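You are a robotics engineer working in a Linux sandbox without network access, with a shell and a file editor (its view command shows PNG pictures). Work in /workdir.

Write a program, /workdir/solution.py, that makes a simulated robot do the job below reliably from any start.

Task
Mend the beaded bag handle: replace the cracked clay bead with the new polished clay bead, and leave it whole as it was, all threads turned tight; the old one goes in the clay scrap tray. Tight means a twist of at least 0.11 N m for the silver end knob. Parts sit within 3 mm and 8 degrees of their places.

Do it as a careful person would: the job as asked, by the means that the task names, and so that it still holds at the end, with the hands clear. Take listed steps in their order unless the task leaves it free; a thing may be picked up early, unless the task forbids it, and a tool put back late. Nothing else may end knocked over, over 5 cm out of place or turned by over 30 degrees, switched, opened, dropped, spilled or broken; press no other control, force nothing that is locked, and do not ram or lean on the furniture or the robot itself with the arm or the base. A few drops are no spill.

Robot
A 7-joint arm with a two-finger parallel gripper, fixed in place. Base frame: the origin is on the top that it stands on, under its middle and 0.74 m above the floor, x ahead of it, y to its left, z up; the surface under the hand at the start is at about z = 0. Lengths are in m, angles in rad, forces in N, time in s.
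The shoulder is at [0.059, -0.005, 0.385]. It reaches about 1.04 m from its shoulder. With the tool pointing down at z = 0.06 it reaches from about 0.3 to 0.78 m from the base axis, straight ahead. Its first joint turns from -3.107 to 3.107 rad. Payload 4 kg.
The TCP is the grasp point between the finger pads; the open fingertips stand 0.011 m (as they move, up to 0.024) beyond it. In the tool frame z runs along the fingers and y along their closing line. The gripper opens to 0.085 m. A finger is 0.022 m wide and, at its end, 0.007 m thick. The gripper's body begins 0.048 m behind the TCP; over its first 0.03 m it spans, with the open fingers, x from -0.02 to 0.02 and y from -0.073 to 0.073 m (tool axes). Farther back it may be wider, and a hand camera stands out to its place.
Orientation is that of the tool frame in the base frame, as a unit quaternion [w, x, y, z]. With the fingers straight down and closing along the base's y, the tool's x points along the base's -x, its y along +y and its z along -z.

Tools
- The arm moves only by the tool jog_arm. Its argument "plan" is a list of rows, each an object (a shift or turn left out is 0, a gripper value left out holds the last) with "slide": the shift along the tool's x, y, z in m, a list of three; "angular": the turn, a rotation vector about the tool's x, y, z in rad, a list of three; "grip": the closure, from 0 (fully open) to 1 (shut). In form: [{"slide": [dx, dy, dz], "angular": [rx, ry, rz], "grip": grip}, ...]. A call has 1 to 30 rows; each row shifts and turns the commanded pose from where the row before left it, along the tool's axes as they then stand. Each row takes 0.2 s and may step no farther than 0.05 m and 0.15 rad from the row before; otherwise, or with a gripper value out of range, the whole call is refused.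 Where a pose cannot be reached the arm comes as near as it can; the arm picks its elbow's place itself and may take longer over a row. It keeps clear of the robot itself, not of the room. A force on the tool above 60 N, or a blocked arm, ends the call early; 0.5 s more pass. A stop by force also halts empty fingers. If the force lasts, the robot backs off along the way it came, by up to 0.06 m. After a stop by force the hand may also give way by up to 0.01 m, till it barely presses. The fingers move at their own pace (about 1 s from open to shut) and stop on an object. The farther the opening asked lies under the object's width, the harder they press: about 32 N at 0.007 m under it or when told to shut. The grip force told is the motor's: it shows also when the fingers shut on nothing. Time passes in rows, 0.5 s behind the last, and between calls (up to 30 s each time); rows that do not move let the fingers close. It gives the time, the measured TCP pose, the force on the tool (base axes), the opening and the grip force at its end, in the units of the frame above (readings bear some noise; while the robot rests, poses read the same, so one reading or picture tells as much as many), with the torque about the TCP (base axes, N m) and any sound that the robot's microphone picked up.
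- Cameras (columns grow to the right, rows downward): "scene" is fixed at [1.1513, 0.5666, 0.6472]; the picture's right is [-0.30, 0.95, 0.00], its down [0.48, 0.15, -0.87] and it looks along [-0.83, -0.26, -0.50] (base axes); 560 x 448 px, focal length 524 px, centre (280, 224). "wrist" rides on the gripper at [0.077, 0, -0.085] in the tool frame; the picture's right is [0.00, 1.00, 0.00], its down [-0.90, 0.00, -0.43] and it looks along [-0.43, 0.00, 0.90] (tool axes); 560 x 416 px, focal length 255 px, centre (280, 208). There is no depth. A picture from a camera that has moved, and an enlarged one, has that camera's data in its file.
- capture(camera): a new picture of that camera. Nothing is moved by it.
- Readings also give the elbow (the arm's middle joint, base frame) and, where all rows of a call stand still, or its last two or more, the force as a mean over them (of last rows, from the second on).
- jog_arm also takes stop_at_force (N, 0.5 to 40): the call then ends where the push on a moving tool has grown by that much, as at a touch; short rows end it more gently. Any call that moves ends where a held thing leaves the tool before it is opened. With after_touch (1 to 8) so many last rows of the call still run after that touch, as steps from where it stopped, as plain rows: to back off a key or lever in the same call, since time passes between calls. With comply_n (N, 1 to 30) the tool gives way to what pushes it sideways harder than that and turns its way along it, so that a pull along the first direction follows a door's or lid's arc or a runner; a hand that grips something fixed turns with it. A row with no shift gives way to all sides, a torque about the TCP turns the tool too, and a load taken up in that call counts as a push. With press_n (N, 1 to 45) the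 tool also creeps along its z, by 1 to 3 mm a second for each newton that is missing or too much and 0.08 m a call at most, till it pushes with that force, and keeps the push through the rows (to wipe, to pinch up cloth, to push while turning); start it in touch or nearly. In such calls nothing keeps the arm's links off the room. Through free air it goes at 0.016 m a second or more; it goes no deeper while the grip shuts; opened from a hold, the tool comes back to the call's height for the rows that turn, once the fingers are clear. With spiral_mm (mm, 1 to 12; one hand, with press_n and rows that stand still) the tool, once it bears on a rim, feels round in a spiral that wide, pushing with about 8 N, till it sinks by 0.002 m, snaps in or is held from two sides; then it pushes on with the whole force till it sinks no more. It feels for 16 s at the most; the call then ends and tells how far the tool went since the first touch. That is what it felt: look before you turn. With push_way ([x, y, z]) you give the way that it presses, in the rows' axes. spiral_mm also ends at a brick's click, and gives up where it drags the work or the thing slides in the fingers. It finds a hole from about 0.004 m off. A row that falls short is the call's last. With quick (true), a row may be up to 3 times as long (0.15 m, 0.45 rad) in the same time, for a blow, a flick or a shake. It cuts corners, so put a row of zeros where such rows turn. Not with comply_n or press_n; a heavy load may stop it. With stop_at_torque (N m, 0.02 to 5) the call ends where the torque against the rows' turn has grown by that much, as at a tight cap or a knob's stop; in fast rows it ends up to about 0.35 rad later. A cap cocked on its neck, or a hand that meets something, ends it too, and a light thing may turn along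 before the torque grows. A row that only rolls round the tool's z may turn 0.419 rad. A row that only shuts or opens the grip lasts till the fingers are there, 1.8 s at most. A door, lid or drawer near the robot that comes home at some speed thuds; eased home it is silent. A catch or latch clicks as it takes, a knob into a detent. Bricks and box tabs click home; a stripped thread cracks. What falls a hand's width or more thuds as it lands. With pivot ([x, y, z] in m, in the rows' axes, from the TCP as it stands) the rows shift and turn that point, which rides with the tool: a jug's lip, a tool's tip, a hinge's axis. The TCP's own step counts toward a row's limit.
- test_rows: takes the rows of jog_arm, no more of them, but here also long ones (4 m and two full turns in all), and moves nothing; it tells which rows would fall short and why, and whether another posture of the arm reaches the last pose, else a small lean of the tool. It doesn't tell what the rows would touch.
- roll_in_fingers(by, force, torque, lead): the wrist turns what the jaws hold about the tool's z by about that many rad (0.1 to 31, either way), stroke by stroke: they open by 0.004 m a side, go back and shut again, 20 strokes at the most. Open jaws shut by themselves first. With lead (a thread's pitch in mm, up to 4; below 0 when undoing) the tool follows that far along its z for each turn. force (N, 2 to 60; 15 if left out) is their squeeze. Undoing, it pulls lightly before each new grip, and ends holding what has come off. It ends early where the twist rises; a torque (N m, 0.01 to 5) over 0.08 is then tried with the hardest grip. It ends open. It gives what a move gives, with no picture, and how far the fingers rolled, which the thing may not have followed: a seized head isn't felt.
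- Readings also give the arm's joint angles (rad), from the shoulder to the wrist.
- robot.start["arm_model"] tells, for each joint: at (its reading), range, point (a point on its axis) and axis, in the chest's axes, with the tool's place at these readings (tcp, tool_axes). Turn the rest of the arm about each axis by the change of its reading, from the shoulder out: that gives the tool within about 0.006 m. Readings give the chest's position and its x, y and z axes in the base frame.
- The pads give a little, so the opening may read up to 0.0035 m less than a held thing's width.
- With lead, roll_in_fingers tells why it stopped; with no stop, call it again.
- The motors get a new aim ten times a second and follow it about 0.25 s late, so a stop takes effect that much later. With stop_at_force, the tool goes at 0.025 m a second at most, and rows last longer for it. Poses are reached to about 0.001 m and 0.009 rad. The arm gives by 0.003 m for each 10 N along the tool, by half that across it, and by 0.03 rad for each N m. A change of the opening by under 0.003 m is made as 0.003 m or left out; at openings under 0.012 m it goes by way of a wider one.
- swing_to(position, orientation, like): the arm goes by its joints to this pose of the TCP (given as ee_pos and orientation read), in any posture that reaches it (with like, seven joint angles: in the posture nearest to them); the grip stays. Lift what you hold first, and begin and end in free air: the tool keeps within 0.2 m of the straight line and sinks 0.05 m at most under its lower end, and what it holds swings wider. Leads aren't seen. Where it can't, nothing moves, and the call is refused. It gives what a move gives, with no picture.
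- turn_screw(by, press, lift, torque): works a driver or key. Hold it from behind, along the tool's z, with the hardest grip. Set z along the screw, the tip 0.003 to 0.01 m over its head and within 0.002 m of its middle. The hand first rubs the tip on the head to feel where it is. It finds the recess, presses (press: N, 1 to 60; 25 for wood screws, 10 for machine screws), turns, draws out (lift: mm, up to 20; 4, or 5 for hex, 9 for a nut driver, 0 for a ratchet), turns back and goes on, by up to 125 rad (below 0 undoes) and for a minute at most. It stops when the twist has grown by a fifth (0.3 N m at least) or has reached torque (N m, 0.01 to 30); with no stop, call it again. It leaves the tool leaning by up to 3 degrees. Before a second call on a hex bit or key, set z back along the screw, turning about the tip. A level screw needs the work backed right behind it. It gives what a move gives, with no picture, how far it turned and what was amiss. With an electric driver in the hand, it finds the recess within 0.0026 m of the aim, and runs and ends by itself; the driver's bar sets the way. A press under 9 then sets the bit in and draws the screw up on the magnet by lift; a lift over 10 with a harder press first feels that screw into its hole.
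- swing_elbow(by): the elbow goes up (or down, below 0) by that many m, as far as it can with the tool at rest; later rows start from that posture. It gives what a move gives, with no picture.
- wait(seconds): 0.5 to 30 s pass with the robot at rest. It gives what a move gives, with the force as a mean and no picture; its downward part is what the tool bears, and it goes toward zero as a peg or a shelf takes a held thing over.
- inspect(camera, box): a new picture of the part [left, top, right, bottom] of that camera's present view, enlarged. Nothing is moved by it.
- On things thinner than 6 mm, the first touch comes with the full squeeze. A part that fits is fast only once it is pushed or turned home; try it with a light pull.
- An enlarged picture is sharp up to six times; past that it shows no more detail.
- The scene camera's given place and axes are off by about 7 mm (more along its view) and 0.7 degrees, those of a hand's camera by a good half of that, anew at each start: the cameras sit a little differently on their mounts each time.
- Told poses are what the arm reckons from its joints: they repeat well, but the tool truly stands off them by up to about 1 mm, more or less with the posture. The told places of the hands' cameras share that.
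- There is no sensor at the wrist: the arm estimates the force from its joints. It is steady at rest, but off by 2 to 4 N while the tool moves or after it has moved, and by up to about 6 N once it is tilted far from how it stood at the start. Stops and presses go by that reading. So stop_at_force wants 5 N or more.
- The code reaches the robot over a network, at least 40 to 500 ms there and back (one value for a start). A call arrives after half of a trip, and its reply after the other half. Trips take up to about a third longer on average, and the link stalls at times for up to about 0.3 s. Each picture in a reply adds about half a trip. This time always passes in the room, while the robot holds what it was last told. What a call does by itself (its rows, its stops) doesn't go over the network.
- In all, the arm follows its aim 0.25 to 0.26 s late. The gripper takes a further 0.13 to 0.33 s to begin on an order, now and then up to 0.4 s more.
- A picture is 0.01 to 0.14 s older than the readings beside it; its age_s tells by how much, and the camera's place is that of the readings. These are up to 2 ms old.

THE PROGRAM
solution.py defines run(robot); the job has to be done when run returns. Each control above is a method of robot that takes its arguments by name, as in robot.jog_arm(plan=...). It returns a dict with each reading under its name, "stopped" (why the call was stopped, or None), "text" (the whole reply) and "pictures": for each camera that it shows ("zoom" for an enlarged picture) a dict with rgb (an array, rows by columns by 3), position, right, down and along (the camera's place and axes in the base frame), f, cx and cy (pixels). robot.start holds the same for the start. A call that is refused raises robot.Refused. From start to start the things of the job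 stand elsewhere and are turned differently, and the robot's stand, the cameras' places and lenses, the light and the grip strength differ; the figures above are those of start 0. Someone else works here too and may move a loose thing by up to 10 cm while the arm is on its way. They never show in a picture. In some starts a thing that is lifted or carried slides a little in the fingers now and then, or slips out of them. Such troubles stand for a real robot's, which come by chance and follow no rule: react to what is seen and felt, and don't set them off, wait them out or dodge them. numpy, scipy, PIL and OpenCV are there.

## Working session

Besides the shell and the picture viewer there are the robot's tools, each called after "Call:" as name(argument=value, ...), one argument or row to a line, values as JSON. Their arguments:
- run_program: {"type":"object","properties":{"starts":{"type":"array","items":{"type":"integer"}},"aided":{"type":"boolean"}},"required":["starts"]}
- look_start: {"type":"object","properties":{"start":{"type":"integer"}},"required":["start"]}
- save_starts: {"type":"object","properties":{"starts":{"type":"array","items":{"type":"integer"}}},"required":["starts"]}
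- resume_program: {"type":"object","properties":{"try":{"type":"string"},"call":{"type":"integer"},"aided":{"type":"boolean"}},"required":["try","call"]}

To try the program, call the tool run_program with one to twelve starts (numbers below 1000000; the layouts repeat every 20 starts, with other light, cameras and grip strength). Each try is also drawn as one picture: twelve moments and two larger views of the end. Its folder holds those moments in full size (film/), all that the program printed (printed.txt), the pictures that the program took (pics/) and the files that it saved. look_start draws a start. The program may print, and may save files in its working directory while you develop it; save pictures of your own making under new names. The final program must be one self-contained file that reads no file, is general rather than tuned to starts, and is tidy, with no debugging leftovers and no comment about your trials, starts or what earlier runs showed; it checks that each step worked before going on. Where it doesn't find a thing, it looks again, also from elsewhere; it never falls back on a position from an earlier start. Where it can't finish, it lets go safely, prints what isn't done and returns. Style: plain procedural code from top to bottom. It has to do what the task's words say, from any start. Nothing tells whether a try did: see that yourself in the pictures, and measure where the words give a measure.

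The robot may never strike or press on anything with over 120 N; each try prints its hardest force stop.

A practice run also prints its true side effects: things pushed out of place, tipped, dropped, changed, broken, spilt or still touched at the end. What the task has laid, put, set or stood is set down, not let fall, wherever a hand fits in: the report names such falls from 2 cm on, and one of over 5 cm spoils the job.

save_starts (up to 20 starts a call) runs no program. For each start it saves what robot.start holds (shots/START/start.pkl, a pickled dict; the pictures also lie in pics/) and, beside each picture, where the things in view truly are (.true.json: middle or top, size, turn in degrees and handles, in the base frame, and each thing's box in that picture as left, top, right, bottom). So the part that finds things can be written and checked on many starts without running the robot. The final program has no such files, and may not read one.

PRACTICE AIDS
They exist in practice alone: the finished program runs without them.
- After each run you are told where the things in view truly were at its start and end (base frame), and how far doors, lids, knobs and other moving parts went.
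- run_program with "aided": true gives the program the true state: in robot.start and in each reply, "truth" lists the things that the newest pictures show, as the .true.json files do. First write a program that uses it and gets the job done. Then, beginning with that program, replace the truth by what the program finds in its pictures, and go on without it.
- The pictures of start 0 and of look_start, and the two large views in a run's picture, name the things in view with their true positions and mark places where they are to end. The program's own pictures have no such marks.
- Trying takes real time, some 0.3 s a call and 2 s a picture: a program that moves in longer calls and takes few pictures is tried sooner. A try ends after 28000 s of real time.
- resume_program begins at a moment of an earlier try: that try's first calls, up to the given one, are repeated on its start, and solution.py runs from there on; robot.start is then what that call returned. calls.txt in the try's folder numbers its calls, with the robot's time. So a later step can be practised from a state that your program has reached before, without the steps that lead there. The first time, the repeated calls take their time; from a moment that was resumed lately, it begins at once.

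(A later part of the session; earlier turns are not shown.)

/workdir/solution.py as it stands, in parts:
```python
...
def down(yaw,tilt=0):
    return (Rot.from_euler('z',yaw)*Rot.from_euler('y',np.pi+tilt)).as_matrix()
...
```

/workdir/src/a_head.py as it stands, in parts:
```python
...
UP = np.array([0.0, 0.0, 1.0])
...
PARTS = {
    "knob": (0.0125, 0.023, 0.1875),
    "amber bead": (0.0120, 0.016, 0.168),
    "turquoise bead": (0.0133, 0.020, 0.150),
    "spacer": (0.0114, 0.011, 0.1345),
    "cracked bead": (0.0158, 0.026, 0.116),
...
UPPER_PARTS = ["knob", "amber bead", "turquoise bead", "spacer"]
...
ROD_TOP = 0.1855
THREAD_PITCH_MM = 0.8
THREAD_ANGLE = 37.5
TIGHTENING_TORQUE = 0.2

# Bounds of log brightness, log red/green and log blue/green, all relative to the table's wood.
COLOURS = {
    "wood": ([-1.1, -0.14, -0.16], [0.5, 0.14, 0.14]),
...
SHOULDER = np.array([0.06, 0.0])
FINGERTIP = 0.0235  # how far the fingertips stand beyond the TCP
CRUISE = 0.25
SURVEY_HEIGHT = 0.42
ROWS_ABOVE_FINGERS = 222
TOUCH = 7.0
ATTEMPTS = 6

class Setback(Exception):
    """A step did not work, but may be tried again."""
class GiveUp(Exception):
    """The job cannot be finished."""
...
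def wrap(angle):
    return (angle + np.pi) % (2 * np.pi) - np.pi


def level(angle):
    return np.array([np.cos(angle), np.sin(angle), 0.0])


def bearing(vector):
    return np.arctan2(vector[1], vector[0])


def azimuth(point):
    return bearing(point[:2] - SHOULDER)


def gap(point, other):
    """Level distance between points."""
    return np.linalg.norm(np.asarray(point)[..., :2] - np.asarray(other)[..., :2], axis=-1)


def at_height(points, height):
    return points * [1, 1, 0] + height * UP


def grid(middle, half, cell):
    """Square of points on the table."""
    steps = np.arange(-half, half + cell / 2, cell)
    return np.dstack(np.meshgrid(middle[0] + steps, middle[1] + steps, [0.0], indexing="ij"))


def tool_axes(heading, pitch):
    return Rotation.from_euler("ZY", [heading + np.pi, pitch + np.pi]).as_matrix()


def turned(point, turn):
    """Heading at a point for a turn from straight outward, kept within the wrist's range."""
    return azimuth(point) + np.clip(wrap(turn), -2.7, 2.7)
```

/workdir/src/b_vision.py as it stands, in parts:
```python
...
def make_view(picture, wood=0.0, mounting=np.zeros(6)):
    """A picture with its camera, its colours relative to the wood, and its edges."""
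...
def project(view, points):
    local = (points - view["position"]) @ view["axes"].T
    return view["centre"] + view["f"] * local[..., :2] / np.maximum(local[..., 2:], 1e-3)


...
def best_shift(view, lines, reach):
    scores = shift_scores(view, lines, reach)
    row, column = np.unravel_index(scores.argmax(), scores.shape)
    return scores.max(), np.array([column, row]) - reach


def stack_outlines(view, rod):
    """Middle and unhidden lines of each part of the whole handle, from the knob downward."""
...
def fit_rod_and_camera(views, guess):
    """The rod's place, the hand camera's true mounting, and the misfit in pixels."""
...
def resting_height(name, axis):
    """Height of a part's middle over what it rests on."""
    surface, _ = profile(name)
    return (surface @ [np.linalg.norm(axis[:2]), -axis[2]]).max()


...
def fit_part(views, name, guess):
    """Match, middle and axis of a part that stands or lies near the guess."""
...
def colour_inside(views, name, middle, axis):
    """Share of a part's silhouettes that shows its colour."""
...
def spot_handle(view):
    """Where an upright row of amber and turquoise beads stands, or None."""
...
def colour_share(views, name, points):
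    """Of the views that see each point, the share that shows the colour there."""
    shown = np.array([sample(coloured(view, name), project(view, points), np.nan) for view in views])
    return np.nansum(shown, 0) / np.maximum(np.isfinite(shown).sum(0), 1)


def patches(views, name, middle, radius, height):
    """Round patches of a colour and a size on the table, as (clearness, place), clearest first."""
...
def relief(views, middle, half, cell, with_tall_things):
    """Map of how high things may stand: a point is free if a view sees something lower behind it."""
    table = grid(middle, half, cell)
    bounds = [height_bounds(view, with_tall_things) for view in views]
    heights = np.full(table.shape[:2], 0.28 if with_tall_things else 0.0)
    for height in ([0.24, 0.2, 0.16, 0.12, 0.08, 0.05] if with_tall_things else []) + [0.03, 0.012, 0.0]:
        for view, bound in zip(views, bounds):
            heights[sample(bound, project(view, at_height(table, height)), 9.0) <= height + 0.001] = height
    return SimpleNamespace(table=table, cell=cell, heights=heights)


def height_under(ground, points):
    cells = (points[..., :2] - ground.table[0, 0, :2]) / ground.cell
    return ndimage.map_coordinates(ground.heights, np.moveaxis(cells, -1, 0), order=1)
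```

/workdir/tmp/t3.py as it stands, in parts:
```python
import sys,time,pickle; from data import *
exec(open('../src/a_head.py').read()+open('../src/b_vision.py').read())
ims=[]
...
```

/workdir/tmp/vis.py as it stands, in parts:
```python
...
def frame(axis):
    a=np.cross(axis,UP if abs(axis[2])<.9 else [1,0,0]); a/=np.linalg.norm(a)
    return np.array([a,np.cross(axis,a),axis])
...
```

View /workdir/tmp/a.png

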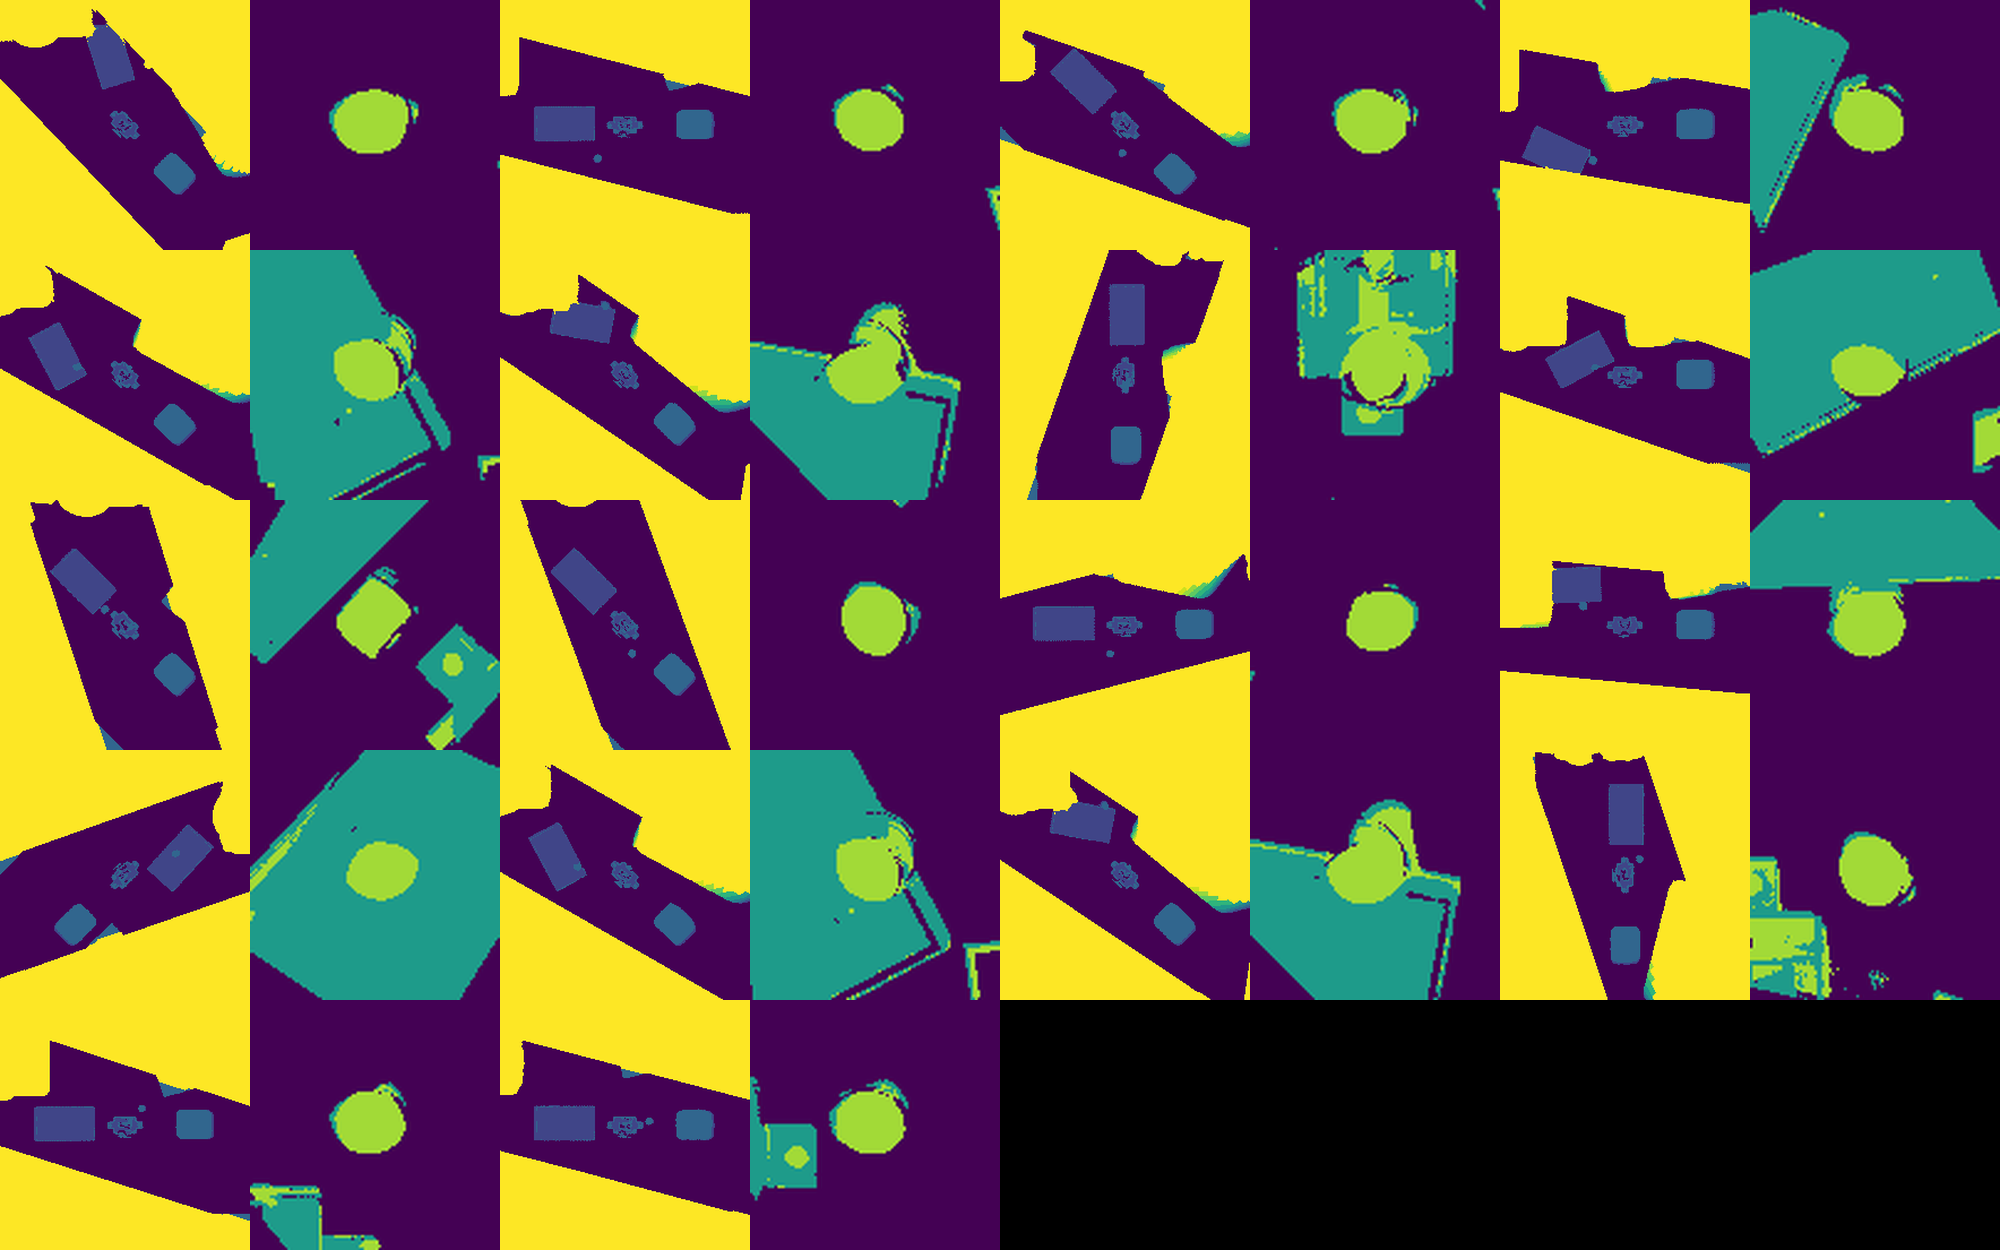

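```bash
cd /workdir/src && cat > c_motion.py <<'E'


# Moving the arm

def measured_axes(job):
    w, x, y, z = job.reading["orientation"]
    return Rotation.from_quat([x, y, z, w]).as_matrix()


def measured_pose(job):
    """The present pose, with the heading unwound as the wrist joint is."""
    axes, position = measured_axes(job), np.array(job.reading["ee_pos"])
    about = azimuth(position) + job.reading["joint angles"][6]
    heading = about + wrap(np.arctan2(axes[0, 1], -axes[1, 1]) - about)
    return np.r_[position, heading, np.arctan2(axes[2, 0], -axes[2, 2])]


def note(job, reading):
    """Keep a reading and check that what the hand held is still in it. Tells why a call stopped."""
    job.reading = reading
    stopped = reading["stopped"] or ""
    if job.held and ("left the tool" in stopped or not grips(job, job.held.name)):
        name, job.held, job.aim = job.held.name, None, None
        job.places[name] = None
        if gap(reading["ee_pos"], job.rod) < 0.03:
            job.on_rod.add(name)
        raise Setback("it slipped out of the fingers")
    return stopped


def grips(job, name):
    return -0.0045 < job.reading["grip_width"] - 2 * PARTS[name][0] < 0.003


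def set_opening(job, width):
    note(job, job.robot.jog_arm(plan=[{"grip": float(np.clip(1 - width / 0.085, 0, 1))}]))


def aimed_pose(job):
    return measured_pose(job) if job.aim is None else job.aim


def rows_through(job, poses, step, turn):
    """Rows that lead from the last commanded pose straight through the given ones."""
    last = aimed_pose(job)
    axes = measured_axes(job) if job.aim is None else tool_axes(*last[3:])
    rows = []
    for pose in poses:
        change = pose - last
        count = int(max(np.linalg.norm(change[:3]) / step, np.linalg.norm(change[3:]) / turn)) + 1
        for index in range(1, count + 1):
            ahead = tool_axes(*(last + change * index / count)[3:])
            rows.append({"slide": (axes.T @ change[:3] / count).tolist(),
                         "angular": Rotation.from_matrix(axes.T @ ahead).as_rotvec().tolist()})
            axes = ahead
        last = pose
    return rows


def glide(job, pose, step=0.04, **options):
    """Move straight to a pose. Tells whether the hand got there without a stop."""
    rows = rows_through(job, [pose], step, 0.13)
    job.aim = None
    for first in range(0, len(rows), 30):
        if note(job, job.robot.jog_arm(plan=rows[first:first + 30], **options)):
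            return False
    if np.linalg.norm(job.reading["ee_pos"] - pose[:3]) < 0.003:
        job.aim = pose
    return job.aim is not None


def with_height(pose, height):
    return np.r_[pose[:2], height, pose[3:]]


def feel_to(job, pose):
    """Move slowly straight up or down to a pose. Tells whether something stopped the hand."""
    touched = not glide(job, pose, step=0.003, stop_at_force=TOUCH)
    reached = measured_pose(job)
    if touched and gap(reached, pose) < 0.002:
        job.aim = with_height(pose, reached[2])
    return touched


def route(job, pose):
    """Up, across above everything on the way, and down."""
    start = aimed_pose(job)
    if gap(start, pose) < 0.003 and np.abs(pose - start)[3:].max() < 0.05:
        return [pose]
    height = CRUISE
    if job.ground:
        track = np.linspace(start[:3], pose[:3], 40)[:, None] + 0.025 * level_ring(8)
        height = max(CRUISE, height_under(job.ground, track).max() + 0.05)
    return [with_height(start, max(start[2], height)), with_height(pose, max(pose[2], height)), pose]


def travel(job, pose, exactly=True):
    """Go to a pose by a safe route."""
    for waypoint in route(job, pose):
        if np.abs(waypoint - aimed_pose(job)).max() > 0.0005 and not glide(job, waypoint):
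            if exactly or job.reading["ee_pos"][2] < CRUISE - 0.01:
                raise Setback("the arm did not get where it was sent")


def in_reach(job, pose):
    return "fall short" not in job.robot.test_rows(plan=rows_through(job, route(job, pose), 0.12, 0.5))["text"]


# Choosing how to hold the hand

def block(xs, ys, zs):
    return np.stack(np.meshgrid(xs, ys, zs), -1).reshape(-1, 3)


def hand_points(radius):
    """Points in the tool frame of the fingers, open round a part, and of the rest of the hand."""
    across = radius + np.linspace(0.004, 0.017, 6)
    fingers = block(np.linspace(-0.012, 0.012, 9), np.r_[across, -across], [FINGERTIP, 0.005])
    knuckles = block([-0.02, 0.0, 0.02], [-0.05, -0.03, 0.03, 0.05], [-0.02])
    palm = block([-0.02, 0.0, 0.02], np.linspace(-0.07, 0.07, 9), [-0.048, -0.078])
    camera = block([0.06, 0.08, 0.1], np.linspace(-0.045, 0.045, 5), [-0.075, -0.12])
    wrist = [0.047 * level_ring(16) - back * UP for back in (0.085, 0.12, 0.16, 0.22, 0.3)]
    return fingers, np.vstack([knuckles, palm, camera, *wrist])


def clash(job, name, pose, nearby):
    """How deep the hand would reach into the things on the table."""
    axes = tool_axes(*pose[3:])
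    fingers, body = (pose[:3] + points @ axes.T for points in hand_points(PARTS[name][0]))
    total = 0.0
    for points, ground, margin in ((fingers, nearby or job.ground, 0.0), (body, job.ground, 0.008)):
        vice = np.interp(gap(points, job.rod), [0.022, 0.032, 0.036, 0.04], [0.2, 0.038, 0.038, 0.0])
        heights = np.maximum(height_under(ground, points), vice)
        total += np.clip(heights + margin - points[:, 2], 0, 0.02).sum()
    return total


def best_pose(job, name, options, nearby=None):
    """Of (pose, drawback) options, the one in reach that is clearest of everything around."""
    def cost(option):
        pose, drawback = option
        return clash(job, name, pose, nearby) + drawback + 0.002 * (pose[3] - azimuth(pose)) ** 2

    tried = []
    for pose, _ in sorted(options, key=cost):
        if len(tried) < 40 and all(np.abs(pose - other)[3:].max() > 0.1 for other in tried):
            if in_reach(job, pose):
                return pose
            tried.append(pose)
    raise Setback("the arm cannot reach the place")


def pose_for(place, offset, heading, pitch):
    """The pose that brings a point of the tool frame to a place."""
    return np.r_[place - tool_axes(heading, pitch) @ offset, heading, pitch]


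def grip_offset(name, axis, pitch):
    """Where a part's middle lies in the tool frame, gripped as deep as its support allows."""
    room = resting_height(name, axis) - 0.002 - 0.011 * abs(np.sin(pitch))
    deepest = 0.007 if name == "polished bead" else 0.0095
    return (FINGERTIP - np.clip(room / np.cos(pitch), 0.002, deepest)) * UP


def grip_options(name, middle, axis):
    if axis[2] > 0.9 or axis[2] < -0.9:
        turns = np.linspace(-2.7, 2.7, 37)
        pitches = {0.0: 0.0, 0.25: 0.1, -0.25: 0.1, 0.5: 0.15, -0.5: 0.15}
    else:
        ends = [0.0] if name == "knob" else [0.0, np.pi]
        turns = [wrap(bearing(axis) + end + skew - azimuth(middle)) for end in ends for skew in (0.0, 0.2, -0.2)]
        pitches = {-0.6: 0.0, -0.4: 0.02, -0.2: 0.08, 0.0: 0.15, 0.3: 0.3}
    options = []
    for turn in turns:
        heading = azimuth(middle) + turn
        skew = abs(np.cross(level(heading), axis)[2])
        for pitch, drawback in pitches.items():
            for shift in (0.0, 0.004, -0.004):
                pose = pose_for(middle, grip_offset(name, axis, pitch) + [shift, 0, 0], heading, pitch)
                options.append((pose, drawback + 5 * abs(shift) + 0.5 * skew))
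    return options


def free_spot(job):
    """A place on bare wood near the vice, with room for the hand."""
    table, heights, cell = job.ground.table, job.ground.heights, job.ground.cell
    room = np.minimum(ndimage.distance_transform_edt(heights == 0) * cell,
                      ndimage.distance_transform_edt(heights < 0.05) * cell - 0.05)
    for place in job.places.values():
        if place is not None:
            room = np.minimum(room, gap(table, place) - 0.016)
    score = (np.minimum(room, 0.055) - 0.15 * np.abs(gap(table, job.rod) - 0.11)
             - 0.5 * np.maximum(np.abs(gap(table, SHOULDER) - 0.5) - 0.11, 0))
    return table.reshape(-1, 3)[score.argmax()]
E
cat > d_look.py <<'E'


# Looking

def hover(job, place, height, turn):
    """Bring the hand over a place, or as near to it as it gets pointing down, and let it settle."""
    outward = np.clip(gap(place, SHOULDER), 0.32, 0.68 if height < 0.3 else 0.6)
    position = np.r_[SHOULDER, height] + outward * level(azimuth(place))
    travel(job, np.r_[position, turned(place, turn), 0.0], exactly=False)
    note(job, job.robot.jog_arm(plan=[{}]))


def wide_picture(job):
    """The hand camera's picture, less the rows that the fingers reach into."""
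    picture = job.robot.capture(camera="wrist")["pictures"]["wrist"]
    return dict(picture, rgb=picture["rgb"][:ROWS_ABOVE_FINGERS])


def close_view(job, point, half_width):
    """An enlarged view of a point from the hand camera."""
    axes = measured_axes(job)
    camera = dict(job.camera, position=job.reading["ee_pos"] + axes @ job.camera["position"],
                  axes=job.camera["axes"] @ axes.T)
    half = np.array([half_width, half_width * 0.75])
    middle = np.clip(project(camera, point), half, 2 * job.camera["centre"] - half)
    box = np.r_[middle - half, middle + half].astype(int).tolist()
    return make_view(job.robot.inspect(camera="wrist", box=box)["pictures"]["zoom"], job.wood, job.mounting)


def camera_on_hand(job):
    """The hand camera in the tool frame."""
    view, axes = make_view(job.robot.start["pictures"]["wrist"]), measured_axes(job)
    return {"position": (view["position"] - job.reading["ee_pos"]) @ axes, "axes": view["axes"] @ axes,
            "f": view["f"], "centre": view["centre"]}


def nearest_first(job, turns):
    present = aimed_pose(job)
    return sorted(turns, reverse=bool(present[3] > azimuth(present)))


def survey(job, place):
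    """Three wide pictures from high over a place."""
    pictures = []
    for turn in nearest_first(job, (-2.1, 0.0, 2.1)):
        hover(job, place, SURVEY_HEIGHT, turn)
        pictures.append(wide_picture(job))
    return pictures


def map_table(job, pictures):
    """Bring the height map up to date from survey pictures, and give their views."""
    views = [make_view(picture, job.wood, job.mounting) for picture in pictures]
    ground = relief(views, job.rod, 0.5, 0.004, with_tall_things=True)
    if job.ground:
        ground.heights = np.where(ground.heights < TALL, ground.heights, job.ground.heights)
    job.ground = ground
    return views


def stations(job):
    """Places to survey from: over the vice first, then round it."""
    return [job.rod] + [job.rod + 0.22 * level(azimuth(job.rod) + turn) for turn in (1.0, -1.0, -2.3, 2.3)]


def handle_views(job, rod):
    """Four close views of the handle from all round."""
    views = []
    for turn, aside in nearest_first(job, [(-1.9, 0.05), (-0.6, 0.0), (0.6, -0.05), (1.9, 0.0)]):
        place = rod + tool_axes(azimuth(rod) + turn, 0.0) @ [-0.015, aside, 0.0]
        hover(job, place, CRUISE, turn + azimuth(rod) - azimuth(place))
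        views.append(close_view(job, at_height(rod, 0.14), 75))
    return views


def find_handle(job):
    """Find the rod, learn how the hand camera sits, and map the table."""
    for direction in (None, 0.0, 0.9, -0.9, 0.45, -0.45):
        if direction is not None:
            hover(job, np.r_[SHOULDER, 0] + 0.4 * level(direction), SURVEY_HEIGHT, 2.7)
        guess = spot_handle(make_view(job.robot.capture(camera="scene")["pictures"]["scene"]))
        if guess is None:
            guess = spot_handle(make_view(job.robot.capture(camera="wrist")["pictures"]["wrist"]))
        if guess is None:
            continue
        pictures = survey(job, guess)
        job.wood = np.median([make_view(picture)["tint"][:, 140:420] for picture in pictures], axis=(0, 1, 2))
        around = grid(guess, 0.12, 0.003)
        views = [make_view(picture, job.wood) for picture in pictures]
        vice = ndimage.binary_opening(colour_share(views, "vice", at_height(around, 0.02)) > 0.5)
        if vice.sum() > 50:
            guess = around[vice].mean(0)
        for _ in range(2):
            job.mounting = np.zeros(6)
            job.rod, job.mounting, misfit = fit_rod_and_camera(handle_views(job, guess), guess)
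            if misfit < 1.5 and gap(job.rod, guess) < 0.01:
                job.views = map_table(job, pictures)
                return
            guess = guess + (job.rod - guess).clip(-0.02, 0.02)
    raise GiveUp("the handle was not found")


def examine(job, name, guess):
    """Look closely for a part near a guess. Gives its middle, its axis and its surroundings, or None."""
    away = bearing(guess - job.rod) - azimuth(guess) if gap(guess, job.rod) < 0.08 else 0.0
    views = []
    for turn in nearest_first(job, [wrap(away - 1.1), wrap(away + 1.1)]):
        hover(job, guess, CRUISE, turn)
        views.append(close_view(job, at_height(guess, 0.015), 46))
    match, middle, axis = fit_part(views, name, guess)
    if match < 0.28 or colour_inside(views, name, middle, axis) < 0.2:
        return None
    if axis[2] > 0.9 and np.linalg.norm(middle - guess) < 0.003 and gap(middle, guess) < 0.0015:
        middle = guess
    nearby = relief(views, middle, 0.05, 0.001, with_tall_things=False)
    nearby.heights[gap(nearby.table, middle) < PARTS[name][0] + 0.004] = 0
    nearby.heights = ndimage.maximum_filter(nearby.heights, 3)
    job.places[name] = middle
    return SimpleNamespace(middle=middle, axis=axis, nearby=nearby)


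def candidates(job, name, views, ruled_out):
    """The likeliest places of a part in survey views."""
    others = [place for other, place in job.places.items() if other != name and place is not None]
    places = [place for _, place in patches(views, name, job.rod, PARTS[name][0], 0.016)
              if height_under(job.ground, place + 0.02 * level_ring(8)).mean() < 0.06
              and all(gap(place, known) > 0.016 for known in others + ruled_out + [job.rod])]
    return places[:3]


def find_part(job, name):
    """Look for a loose part where it last was, then all over the table."""
    if job.places.get(name) is not None:
        found = examine(job, name, job.places[name])
        if found:
            return found
    job.places[name] = None
    ruled_out = []
    for station in stations(job):
        for guess in candidates(job, name, map_table(job, survey(job, station)), ruled_out):
            found = examine(job, name, guess)
            if found:
                return found
            ruled_out.append(guess)
    raise Setback("it is nowhere to be seen")


def tray_in(job, views):
    """The middle of the tray in wide views, or None."""
    trays = patches(views, "tray", job.rod, 0.055, 0.015)
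    return at_height(trays[0][1], TRAY_FLOOR) if trays and trays[0][0] > 0.7 else None


def find_tray(job):
    """Look for the tray where it last was, then all over the table."""
    for station in stations(job) + [None]:
        if job.tray is not None:
            views = []
            for turn in nearest_first(job, (-1.1, 1.1)):
                hover(job, job.tray, CRUISE, turn)
                views.append(make_view(wide_picture(job), job.wood, job.mounting))
            job.tray = tray_in(job, views)
            if job.tray is not None:
                return job.tray
        if station is not None:
            job.tray = tray_in(job, map_table(job, survey(job, station)))
    raise GiveUp("the scrap tray was not found")
E
cat > e_task.py <<'E'


# Taking and setting down

def open_for(job, name):
    set_opening(job, 2 * PARTS[name][0] + 0.016)


def close_on(job, name, pose):
    """Come down over a part and close the fingers. Tells whether they hold it."""
    rise(job)
    open_for(job, name)
    travel(job, with_height(pose, max(pose[2] + 0.035, 0.225 if gap(pose, job.rod) < 0.02 else 0)))
    if feel_to(job, pose):
        if job.reading["ee_pos"][2] > pose[2] + 0.005:
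            raise Setback("the hand met something on its way down")
        glide(job, aimed_pose(job) + [0, 0, 0.0015, 0, 0])
    set_opening(job, 2 * PARTS[name][0] - 0.009)
    if not grips(job, name):
        open_for(job, name)
        return False
    return True


def take_hold(job, name, middle, tilt):
    """Remember where a part sits in the fingers, and at what pitch of the hand it is upright."""
    pose = measured_pose(job)
    offset = (middle - pose[:3]) @ measured_axes(job) * [1, 0, 1]
    job.held = SimpleNamespace(name=name, offset=offset, pitch=round(pose[4] + tilt, 1))
    job.places[name] = None
    job.on_rod.discard(name)


def rise(job):
    pose = aimed_pose(job)
    if pose[2] < CRUISE - 0.005:
        glide(job, with_height(pose, CRUISE))


def let_go(job):
    name, job.held = job.held.name, None
    set_opening(job, 2 * PARTS[name][0] + 0.01)


def pose_on_rod(job, name, pitch=0.0, turn=0.0):
    middle = at_height(job.rod, PARTS[name][2])
    pose = pose_for(middle, grip_offset(name, UP, pitch), azimuth(job.rod) + turn, pitch)
    return pose if pitch else with_height(pose, max(pose[2], LOWEST_OVER_ROD))


def grip_on_rod(job, name):
    """Close the fingers on a part's place on the rod. Tells whether it is there."""
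    poses = [pose_on_rod(job, name)]
    if name == "cracked bead":
        # Leaning, the hand passes the rod's tip and gets a deeper grip on this low bead.
        poses = [pose_on_rod(job, name, 0.4, turn) for turn in (0.0, 1.0, -1.0)] + poses
    if close_on(job, name, next((pose for pose in poses if in_reach(job, pose)), poses[-1])):
        return True
    job.on_rod.discard(name)
    return False


def pick_up(job, name):
    """Take a part off the rod or from the table."""
    if job.held:
        park(job)
    if name in job.on_rod and grip_on_rod(job, name):
        if name == "knob":
            unscrew(job)
        else:
            take_hold(job, name, at_height(job.rod, PARTS[name][2]), 0.0)
        if not glide(job, with_height(aimed_pose(job), 0.225), step=0.01, stop_at_force=25):
            raise Setback("it sticks on the rod")
    else:
        part = find_part(job, name)
        if not close_on(job, name, best_pose(job, name, grip_options(name, part.middle, part.axis), part.nearby)):
            raise Setback("the fingers did not close on it")
        take_hold(job, name, part.middle, np.arccos(part.axis[2]))
    rise(job)


def set_down(job, support, pitches):
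    """Lower the held part onto a surface until it bears, and let go of it."""
    name, offset = job.held.name, job.held.offset
    middle = support + resting_height(name, UP) * UP
    options = [(pose_for(middle, offset, azimuth(middle) + turn, pitch), abs(pitch - job.held.pitch))
               for turn in np.linspace(-2.4, 2.4, 17) for pitch in pitches]
    pose = best_pose(job, name, options)
    travel(job, pose + [0, 0, 0.035, 0, 0])
    if not feel_to(job, pose - [0, 0, 0.008, 0, 0]):
        raise Setback("it found nothing to stand on")
    if job.reading["ee_pos"][2] > pose[2] + 0.017:
        raise Setback("something is in the way where it should stand")
    place = at_height(job.reading["ee_pos"] + measured_axes(job) @ offset, middle[2])
    let_go(job)
    job.places[name] = place
    rise(job)


def park(job):
    """Stand the held part on a free spot of the table."""
    pitch = min(job.held.pitch, STEEPEST_PITCH)
    set_down(job, free_spot(job), [pitch, pitch - 0.2, pitch + 0.2])


# The rod and its thread

def foot_height(job):
    """Height of the held part's lower end."""
    return job.reading["ee_pos"][2] - job.held.offset[2] - PARTS[job.held.name][1] / 2


def over_rod(job, foot):
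    """The pose that holds the part in line with the rod, with its lower end at a height."""
    middle = at_height(job.rod, foot + PARTS[job.held.name][1] / 2)
    pose = pose_for(middle, job.held.offset, azimuth(job.rod), 0.0)
    return with_height(pose, max(pose[2], LOWEST_OVER_ROD))


def feel_for_bore(job):
    """Press the held part on the rod's tip and circle until it slips over."""
    job.aim = None
    note(job, job.robot.jog_arm(plan=[{}] * 3, press_n=8, spiral_mm=5))


def thread_bead(job):
    name = job.held.name
    seat = PARTS[name][2] - PARTS[name][1] / 2
    travel(job, over_rod(job, ROD_TOP + 0.015))
    if feel_to(job, over_rod(job, ROD_TOP - 0.012)):
        feel_for_bore(job)
        if foot_height(job) > ROD_TOP - 0.004:
            raise Setback("its bore did not find the rod")
    if foot_height(job) > seat + 0.003:
        feel_to(job, with_height(aimed_pose(job), over_rod(job, seat - 0.003)[2]))
    if foot_height(job) > seat + 0.012:
        raise Setback("it jams on the rod")
    let_go(job)
    job.on_rod.add(name)
    rise(job)


def roll_knob(job, lift, **arguments):
    """Centre the fingers on the knob, which stands `lift` over its seat, and turn it stroke by stroke."""
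    glide(job, pose_on_rod(job, "knob") + [0, 0, lift + 0.001, 0, 0], step=0.005)
    job.aim = None
    stopped = note(job, job.robot.roll_in_fingers(force=25, **arguments))
    return stopped, abs(job.reading["fingers rolled"])


def unscrew(job):
    turned_out = 0.0
    while turned_out < 2.5 * THREAD_ANGLE:
        open_for(job, "knob")
        lift = THREAD_LENGTH * min(turned_out / THREAD_ANGLE, 1)
        stopped, angle = roll_knob(job, lift, by=-4 * np.pi, lead=-THREAD_PITCH_MM)
        turned_out += max(angle, 3.0)
        if "come off" in stopped:
            take_hold(job, "knob", job.reading["ee_pos"] - grip_offset("knob", UP, 0.0), 0.0)
            return
    raise Setback("it does not come off its thread")


def start_thread(job):
    """Set the held knob on the rod and turn it until a light pull shows that the thread has caught."""
    travel(job, over_rod(job, ROD_TOP + 0.015))
    for attempt in range(3):
        if not feel_to(job, over_rod(job, ROD_TOP - 0.015)):
            raise Setback("it missed the rod")
        if attempt or foot_height(job) > ROD_TOP - 0.0025:
            feel_for_bore(job)
            glide(job, over_rod(job, foot_height(job) + 0.001))
        job.aim = None
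        note(job, job.robot.jog_arm(plan=[{"angular": [0, 0, 0.35]}] * 7, press_n=4))
        if feel_to(job, aimed_pose(job) + [0, 0, 0.008, 0, 0]):
            let_go(job)
            job.on_rod.add("knob")
            return
        glide(job, over_rod(job, ROD_TOP + 0.008))
    raise Setback("its thread did not catch")


def tighten(job, _):
    """Run the knob down its thread, and go on until it stands still under the full twist."""
    turned_in, firm = 2.0, 0
    for _ in range(12):
        lift = 0.0 if firm else THREAD_LENGTH * max(1 - turned_in / THREAD_ANGLE, 0)
        stopped, angle = roll_knob(job, lift, by=4 * np.pi, lead=THREAD_PITCH_MM, torque=TIGHTENING_TORQUE)
        turned_in += angle
        firm = firm + 1 if "twist" in stopped and (firm == 0 or angle < 0.3) else 0
        if firm == 3:
            open_for(job, "knob")
            return rise(job)
    raise Setback("it does not come tight")


# The steps of the job

def take_off(job, name):
    if not job.held:
        pick_up(job, name)
    park(job)


def lies_in_tray(job, name):
    part = job.places.get(name) is not None and examine(job, name, job.places[name])
    return bool(part) and gap(part.middle, find_tray(job)) < 0.042


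def scrap(job, name):
    if not job.held:
        pick_up(job, name)
    set_down(job, find_tray(job), [min(job.held.pitch, STEEPEST_PITCH), 0.4, 0.0])
    if not lies_in_tray(job, name):
        raise Setback("it does not lie in the tray")


def put_on(job, name):
    if name in job.on_rod and name != "knob" and grip_on_rod(job, name):
        open_for(job, name)
        return rise(job)
    for _ in range(3):
        pick_up(job, name)
        if job.held.pitch == 0:
            return start_thread(job) if name == "knob" else thread_bead(job)
    raise Setback("it cannot be gripped from straight above")


def check_handle(job):
    """Look at the handle from all round to see that every part is in its place."""
    views = handle_views(job, job.rod)
    outlines = [stack_outlines(view, job.rod) for view in views]
    for index, name in enumerate(UPPER_PARTS[:3]):
        fits = [best_shift(view, lines[index][1], 10) for view, lines in zip(views, outlines)]
        if np.mean([match for match, _ in fits]) < 0.25:
            raise GiveUp(f"the {name} does not look seated")


def persist(job, step, name):
    """Do a step, trying again after setbacks."""
    for _ in range(ATTEMPTS):
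        try:
            return step(job, name)
        except Setback as setback:
            print(f"The {name}: {setback}.")
    raise GiveUp(f"the {name} gave trouble {ATTEMPTS} times over")


def withdraw(job):
    """Set down whatever is still held and bring the hand clear."""
    for _ in range(ATTEMPTS):
        try:
            if job.held:
                park(job)
            set_opening(job, 0.05)
            glide(job, with_height(aimed_pose(job), max(0.32, job.reading["ee_pos"][2])))
            return
        except (Setback, job.robot.Refused) as trouble:
            print(f"While withdrawing: {trouble}.")


def run(robot):
    job = SimpleNamespace(robot=robot, reading=robot.start, aim=None, held=None, ground=None, tray=None,
                          places={}, on_rod=set(UPPER_PARTS + ["cracked bead"]))
    job.camera = camera_on_hand(job)
    steps = [("find", find_part, "polished bead")]
    steps += [("take off", take_off, name) for name in UPPER_PARTS]
    steps += [("scrap", scrap, "cracked bead")]
    steps += [("put on", put_on, name) for name in ["polished bead"] + UPPER_PARTS[::-1]]
    steps += [("tighten", tighten, "knob")]
    try:
        find_handle(job)
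        job.tray = tray_in(job, job.views)
        job.places["polished bead"] = next(iter(candidates(job, "polished bead", job.views, [])), None)
        while steps:
            persist(job, *steps[0][1:])
            steps.pop(0)
        check_handle(job)
        print("The handle is mended and tight, and the cracked bead lies in the scrap tray.")
    except (GiveUp, Setback, robot.Refused) as trouble:
        print(f"Stopped: {trouble}.")
        print("Not done:", ", ".join(f"{verb} the {name}" for verb, _, name in steps) or "the last check")
    withdraw(job)
E
python3 - <<'E'
s=open('a_head.py').read()
s=s.replace('''THREAD_ANGLE = 37.5
''','''THREAD_ANGLE = 37.5
THREAD_LENGTH = 0.0048
''').replace('''TIGHTENING_TORQUE = 0.2
''','''TIGHTENING_TORQUE = 0.2
TRAY_FLOOR = 0.005
TALL = 0.28
''').replace('''SURVEY_HEIGHT = 0.42
''','''SURVEY_HEIGHT = 0.42
LOWEST_OVER_ROD = 0.139  # any lower, the palm meets the rod's tip
STEEPEST_PITCH = 1.0
''').replace('''def bearing(''','''def level_ring(count):
    return np.array([level(2 * np.pi * index / count) for index in range(count)])


def bearing(''')
open('a_head.py','w').write(s)
s=open('b_vision.py').read()
s=s.replace('0.28 if with_tall_things','TALL if with_tall_things').replace('np.moveaxis(cells, -1, 0), order=1)','np.moveaxis(cells, -1, 0), order=1, mode="nearest")')
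open('b_vision.py','w').write(s)
E
cat > z_dev.py <<'E'


# ---- development logging (not part of the final program)
import functools, time as _time
_LOG = []
_JOB = [None]
def _fmt(x):
    if isinstance(x, np.ndarray): return np.array2string(np.round(x, 4), separator=',', suppress_small=True, max_line_width=200).replace(' ', '') if x.size < 10 else '[..]'
    if isinstance(x, (float, np.floating)): return '%.3f' % x
    if isinstance(x, (tuple, list)): return '(' + ' '.join(_fmt(y) for y in x[:4]) + ')'
    if isinstance(x, SimpleNamespace): return '' if hasattr(x, 'robot') else _fmt([v for v in vars(x).values() if not isinstance(v, SimpleNamespace)])
    if isinstance(x, dict): return '{}'
    return str(x)[:70]
def _log(text):
    j = _JOB[0]; r = j.reading if j else {}
    with open('log.txt', 'a') as f: f.write('%6.1f c%d %s | p%s w%.4f f%s\n' % (r.get('t', 0), _CALLS[0], text, _fmt(np.array(r.get('ee_pos', [0]))), r.get('grip_width', 0), _fmt(np.array(r.get('force', [0])))))
def _wrap(name):
    fn = globals()[name]
    @functools.wraps(fn)
    def inner(*a, **k):
        if a and isinstance(a[0], SimpleNamespace) and hasattr(a[0], 'robot'): _JOB[0] = a[0]
        try: out = fn(*a, **k)
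        except Exception as e:
            _log('%s%s !! %r' % (name, _fmt([x for x in a if isinstance(x, (str, np.ndarray, float))]), e)); raise
        _log('%s%s -> %s' % (name, _fmt([x for x in a if isinstance(x, (str, np.ndarray, float))]), _fmt(out)))
        return out
    globals()[name] = inner
for _n in ('camera_on_hand spot_handle fit_rod_and_camera fit_part colour_inside examine candidates tray_in best_pose in_reach free_spot close_on '
           'feel_to feel_for_bore roll_knob set_down thread_bead start_thread tighten pick_up persist check_handle survey').split():
    if _n in globals(): _wrap(_n)
_CALLS = [0]
class _Spy:
    def __init__(self, robot): self.r = robot; self.start = robot.start; self.Refused = robot.Refused
    def __getattr__(self, n):
        def call(**k):
            out = getattr(self.r, n)(**k); _CALLS[0] += 1
            if out.get('stopped') and 'as much as was asked' not in out['stopped']: _log('STOP %s %s' % (n, out['stopped'][:110]))
            if n == 'test_rows' and 'short' in out['text']: _log(out['text'][:200])
            if 'spiral_mm' in k: _log('spiral ' + str(out.get('the tool went since the first touch')))
            if out.get('sound'): _log('SOUND ' + str(out['sound']))
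            if n == 'inspect' and out.get('truth'):
                _log('TRUE ' + '; '.join('%s %s t%s' % (t['name'][:12], t['centre'], t.get('tilt')) for t in out['truth'] if 'centre' in t and t['centre'][2] < .05))
            return out
        return call
_run = run
def run(robot):
    _run(_Spy(robot))
E
cat > build.sh <<'E'
#!/bin/bash
cd /workdir/src
cat a_head.py b_vision.py c_motion.py d_look.py e_task.py > main.py
if [ "$1" = final ]; then cp main.py ../solution.py; else cat main.py z_dev.py $2 > ../solution.py; fi
python3 -m pyflakes main.py 2>/dev/null; python3 -c "import ast;ast.parse(open('../solution.py').read())"; wc -l main.py
E
chmod +x build.sh; ./build.sh
grep -h -o "sound[^;]*" ../runs/*/printed.txt | sort | uniq -c | head
```

```text
1048 main.py
```

Call:
run_program(
  starts=[0,1,11,16,9,19],
  aided=true,
)

```text
start 0: the program ran to its end; ended at 715 s after 287 calls; force stops 0; side effects: none; picture: runs/013_start0/film.png
truly, at the start (base frame, m): amber bead middle [0.393, 0.315, 0.064], turned 45.0 degrees; turquoise bead middle [0.393, 0.315, 0.082], turned 45.0 degrees; silver spacer bead middle [0.393, 0.315, 0.097], turned 45.0 degrees; polished clay bead middle [0.182, 0.397, 0.013], turned -14.0 degrees; silver spacer bead middle [0.393, 0.315, 0.134], turned 45.0 degrees; turquoise bead middle [0.393, 0.315, 0.15], turned 45.0 degrees; amber bead middle [0.393, 0.315, 0.168], turned 45.0 degrees; silver end knob middle [0.393, 0.315, 0.187], turned 45.0 degrees; cracked clay bead middle [0.393, 0.315, 0.116], turned 45.0 degrees; handle scrap top [0.562, 0.484, 0.005], turned 45.0 degrees
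truly, at the end (base frame, m): amber bead middle [0.393, 0.315, 0.064], turned 45.0 degrees; turquoise bead middle [0.393, 0.315, 0.082], turned 45.0 degrees; silver spacer bead middle [0.393, 0.315, 0.097], turned 45.0 degrees; polished clay bead middle [0.393, 0.314, 0.116], turned 20.0 degrees; silver spacer bead middle [0.393, 0.314, 0.134], turned 179.0 degrees; turquoise bead middle [0.347, 0.361, 0.01], turned 41.0 degrees; amber bead middle [0.497, 0.278, 0.008], turned 33.0 degrees; silver end knob middle [0.429, 0.21, 0.012], turned 30.0 degrees; cracked clay bead middle [0.557, 0.488, 0.018], turned 46.0 degrees; handle scrap top [0.562, 0.484, 0.005], turned 45.0 degrees; leaflet middle [0.341, 0.636, 0.133], turned 31.0 degrees; bead board middle [0.15, 0.263, 0.011], turned 17.0 degrees; clay scrap tray middle [0.562, 0.484, 0.013], turned 45.0 degrees
The cracked bead: the arm did not get where it was sent.
The spacer: it slipped out of the fingers.
The turquoise bead: the fingers did not close on it.
The turquoise bead: the hand met something on its way down.
The turquoise bead: the hand met something on its way down.
The turquoise bead: the hand met something on its way down.
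The turquoise bead: the hand met something on its way down.
The turquoise bead: the hand met something on its way down.
Stopped: the turquoise bead gave trouble 6 times over.
Not done: put on the turquoise bead, put on the amber bead, put on the knob, tighten the knob

start 1: the program ran to its end; ended at 1305 s after 429 calls; force stops 0; side effects: none; picture: runs/013_start1/film.png
truly, at the start (base frame, m): amber bead middle [0.5, -0.155, 0.064], turned 0.0 degrees; turquoise bead middle [0.5, -0.155, 0.082], turned 0.0 degrees; silver spacer bead middle [0.5, -0.155, 0.097], turned 0.0 degrees; polished clay bead middle [0.538, -0.154, 0.025], turned 170.0 degrees; silver spacer bead middle [0.5, -0.155, 0.134], turned 0.0 degrees; turquoise bead middle [0.5, -0.155, 0.15], turned 0.0 degrees; amber bead middle [0.5, -0.155, 0.168], turned 0.0 degrees; silver end knob middle [0.5, -0.155, 0.187], turned 0.0 degrees; cracked clay bead middle [0.5, -0.155, 0.116], turned 0.0 degrees; handle scrap top [0.74, -0.155, 0.005], turned 0.0 degrees; leaflet middle [0.614, 0.094, 0.133], turned 6.0 degrees
truly, at the end (base frame, m): amber bead middle [0.5, -0.155, 0.064], turned 0.0 degrees; turquoise bead middle [0.5, -0.155, 0.082], turned 0.0 degrees; silver spacer bead middle [0.5, -0.155, 0.097], turned 0.0 degrees; polished clay bead middle [0.499, -0.155, 0.116], turned 156.0 degrees; silver spacer bead middle [0.5, -0.155, 0.134], turned 0.0 degrees; turquoise bead middle [0.5, -0.155, 0.15], turned 0.0 degrees; amber bead middle [0.499, -0.155, 0.168], turned 1.0 degrees; silver end knob middle [0.5, -0.155, 0.187], turned -80.0 degrees; cracked clay bead middle [0.739, -0.155, 0.018], turned 7.0 degrees; handle scrap top [0.74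, -0.155, 0.005], turned 0.0 degrees; leaflet middle [0.614, 0.094, 0.133], turned 6.0 degrees; bead board middle [0.29, -0.15, 0.011], turned 0.0 degrees; clay scrap tray middle [0.74, -0.155, 0.013], turned 0.0 degrees
The turquoise bead: the arm did not get where it was sent.
The knob: the fingers did not close on it.
The knob: it does not come tight.
The knob: it does not come tight.
The knob: it does not come tight.
The knob: it does not come tight.
The knob: it does not come tight.
The knob: it does not come tight.
Stopped: the knob gave trouble 6 times over.
Not done: tighten the knob

start 11: the program ran to its end; ended at 525 s after 278 calls; force stops 0; side effects: handle clay0 is still touched; picture: runs/013_start11/film.png
truly, at the start (base frame, m): amber bead middle [0.499, 0.138, 0.064], turned 45.0 degrees; turquoise bead middle [0.499, 0.138, 0.082], turned 45.0 degrees; polished clay bead middle [0.446, 0.069, 0.015], turned -40.0 degrees; silver spacer bead middle [0.499, 0.138, 0.134], turned 45.0 degrees; turquoise bead middle [0.499, 0.138, 0.15], turned 45.0 degrees; amber bead middle [0.499, 0.138, 0.168], turned 45.0 degrees; silver end knob middle [0.499, 0.138, 0.187], turned 45.0 degrees; cracked clay bead middle [0.499, 0.138, 0.116], turned 45.0 degrees; handle scrap top [0.668, 0.308, 0.005], turned 45.0 degrees; leaflet middle [0.478, 0.487, 0.133], turned 50.0 degrees
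truly, at the end (base frame, m): amber bead middle [0.499, 0.138, 0.064], turned 45.0 degrees; turquoise bead middle [0.499, 0.138, 0.082], turned 45.0 degrees; silver spacer bead middle [0.499, 0.138, 0.097], turned 45.0 degrees; polished clay bead middle [0.405, 0.169, 0.073], turned 82.0 degrees; silver spacer bead middle [0.543, 0.242, 0.006], turned 62.0 degrees; turquoise bead middle [0.602, 0.174, 0.01], turned 46.0 degrees; amber bead middle [0.603, 0.102, 0.008], turned 39.0 degrees; silver end knob middle [0.533, 0.034, 0.012], turned 40.0 degrees; cracked clay bead middle [0.664, 0.312, 0.018], turned 58.0 degrees; handle scrap top [0.668, 0.308, 0.005], turned 45.0 degrees; bead board middle [0.346, -0.007, 0.011], turned 45.0 degrees; clay scrap tray middle [0.668, 0.308, 0.013], turned 45.0 degrees; leaflet middle [0.478, 0.487, 0.133], turned 50.0 degrees
The polished bead: the arm did not get where it was sent.
The polished bead: the arm did not get where it was sent.
The polished bead: the arm did not get where it was sent.
The polished bead: the arm did not get where it was sent.
The polished bead: the arm did not get where it was sent.
The polished bead: the arm did not get where it was sent.
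Stopped: the polished bead gave trouble 6 times over.
Not done: put on the polished bead, put on the spacer, put on the turquoise bead, put on the amber bead, put on the knob, tighten the knob
While withdrawing: the arm did not get where it was sent.
While withdrawing: the arm did not get where it was sent.
While withdrawing: the arm did not get where it was sent.
While withdrawing: the arm did not get where it was sent.
While withdrawing: the arm did not get where it was sent.
While withdrawing: the arm did not get where it was sent.

start 16: the program ran to its end; ended at 955 s after 278 calls; force stops 0; side effects: none; picture: runs/013_start16/film.png
truly, at the start (base frame, m): amber bead middle [0.105, 0.45, 0.064], turned 90.0 degrees; turquoise bead middle [0.105, 0.45, 0.082], turned 90.0 degrees; silver spacer bead middle [0.105, 0.45, 0.097], turned 90.0 degrees; polished clay bead middle [0.04, 0.306, 0.013], turned 74.0 degrees; silver spacer bead middle [0.105, 0.45, 0.134], turned 90.0 degrees; turquoise bead middle [0.105, 0.45, 0.15], turned 90.0 degrees; amber bead middle [0.105, 0.45, 0.168], turned 90.0 degrees; silver end knob middle [0.105, 0.45, 0.187], turned 90.0 degrees; cracked clay bead middle [0.105, 0.45, 0.116], turned 90.0 degrees; handle scrap top [0.105, 0.69, 0.005], turned 90.0 degrees
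truly, at the end (base frame, m): amber bead middle [0.105, 0.45, 0.064], turned 90.0 degrees; turquoise bead middle [0.105, 0.45, 0.082], turned 90.0 degrees; silver spacer bead middle [0.105, 0.45, 0.097], turned 90.0 degrees; polished clay bead middle [0.105, 0.45, 0.116], turned 154.0 degrees; silver spacer bead middle [0.104, 0.45, 0.134], turned 86.0 degrees; turquoise bead middle [0.105, 0.45, 0.15], turned 87.0 degrees; amber bead middle [0.105, 0.451, 0.168], turned 89.0 degrees; silver end knob middle [0.105, 0.45, 0.187], turned -11.0 degrees; cracked clay bead middle [0.095, 0.689, 0.018], turned 91.0 degrees; handle scrap top [0.105, 0.69, 0.005], turned 90.0 degrees; clay scrap tray middle [0.105, 0.69, 0.013], turned 90.0 degrees; bead board middle [-0.034, 0.26, 0.011], turned 92.0 degrees
The handle is mended and tight, and the cracked bead lies in the scrap tray.

start 9: the program ran to its end; ended at 919 s after 289 calls; force stops 0; side effects: none; picture: runs/013_start9/film.png
truly, at the start (base frame, m): amber bead middle [0.322, 0.385, 0.064], turned 45.0 degrees; turquoise bead middle [0.322, 0.385, 0.082], turned 45.0 degrees; polished clay bead middle [0.087, 0.318, 0.025], turned 44.0 degrees; silver spacer bead middle [0.322, 0.385, 0.134], turned 45.0 degrees; turquoise bead middle [0.322, 0.385, 0.15], turned 45.0 degrees; amber bead middle [0.322, 0.385, 0.168], turned 45.0 degrees; silver end knob middle [0.322, 0.385, 0.187], turned 45.0 degrees; cracked clay bead middle [0.322, 0.385, 0.116], turned 45.0 degrees; handle scrap top [0.492, 0.555, 0.005], turned 45.0 degrees
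truly, at the end (base frame, m): amber bead middle [0.322, 0.385, 0.064], turned 45.0 degrees; turquoise bead middle [0.322, 0.385, 0.082], turned 45.0 degrees; polished clay bead middle [0.322, 0.385, 0.116], turned -54.0 degrees; silver spacer bead middle [0.322, 0.386, 0.134], turned 53.0 degrees; turquoise bead middle [0.322, 0.386, 0.15], turned 47.0 degrees; amber bead middle [0.322, 0.386, 0.168], turned 46.0 degrees; silver end knob middle [0.322, 0.385, 0.187], turned -24.0 degrees; cracked clay bead middle [0.488, 0.56, 0.018], turned 43.0 degrees; handle scrap top [0.492, 0.555, 0.005], turned 45.0 degrees; leaflet middle [0.247, 0.626, 0.133], turned 50.0 degrees; clay scrap tray middle [0.492, 0.555, 0.013], turned 45.0 degrees; bead board middle [0.133, 0.239, 0.011], turned 80.0 degrees
The knob: it slipped out of the fingers.
The knob: the arm did not get where it was sent.
The handle is mended and tight, and the cracked bead lies in the scrap tray.

start 19: the program ran to its end; ended at 809 s after 250 calls; force stops 0; side effects: none; picture: runs/013_start19/film.png
truly, at the start (base frame, m): amber bead middle [0.209, -0.428, 0.064], turned -45.0 degrees; turquoise bead middle [0.209, -0.428, 0.082], turned -45.0 degrees; polished clay bead middle [0.136, -0.254, 0.025], turned 26.0 degrees; silver spacer bead middle [0.209, -0.428, 0.134], turned -45.0 degrees; turquoise bead middle [0.209, -0.428, 0.15], turned -45.0 degrees; amber bead middle [0.209, -0.428, 0.168], turned -45.0 degrees; silver end knob middle [0.209, -0.428, 0.187], turned -45.0 degrees; cracked clay bead middle [0.209, -0.428, 0.116], turned -45.0 degrees; handle scrap top [0.379, -0.597, 0.005], turned -45.0 degrees
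truly, at the end (base frame, m): amber bead middle [0.209, -0.428, 0.064], turned -45.0 degrees; turquoise bead middle [0.209, -0.428, 0.082], turned -45.0 degrees; polished clay bead middle [0.209, -0.428, 0.116], turned 37.0 degrees; silver spacer bead middle [0.208, -0.428, 0.134], turned -43.0 degrees; turquoise bead middle [0.209, -0.428, 0.15], turned -43.0 degrees; amber bead middle [0.209, -0.428, 0.168], turned -43.0 degrees; silver end knob middle [0.209, -0.428, 0.187], turned -115.0 degrees; cracked clay bead middle [0.382, -0.593, 0.018], turned -14.0 degrees; handle scrap top [0.379, -0.597, 0.005], turned -45.0 degrees; bead board middle [0.149, -0.235, 0.011], turned -42.0 degrees; clay scrap tray middle [0.379, -0.597, 0.013], turned -45.0 degrees
The handle is mended and tight, and the cracked bead lies in the scrap tray.
```

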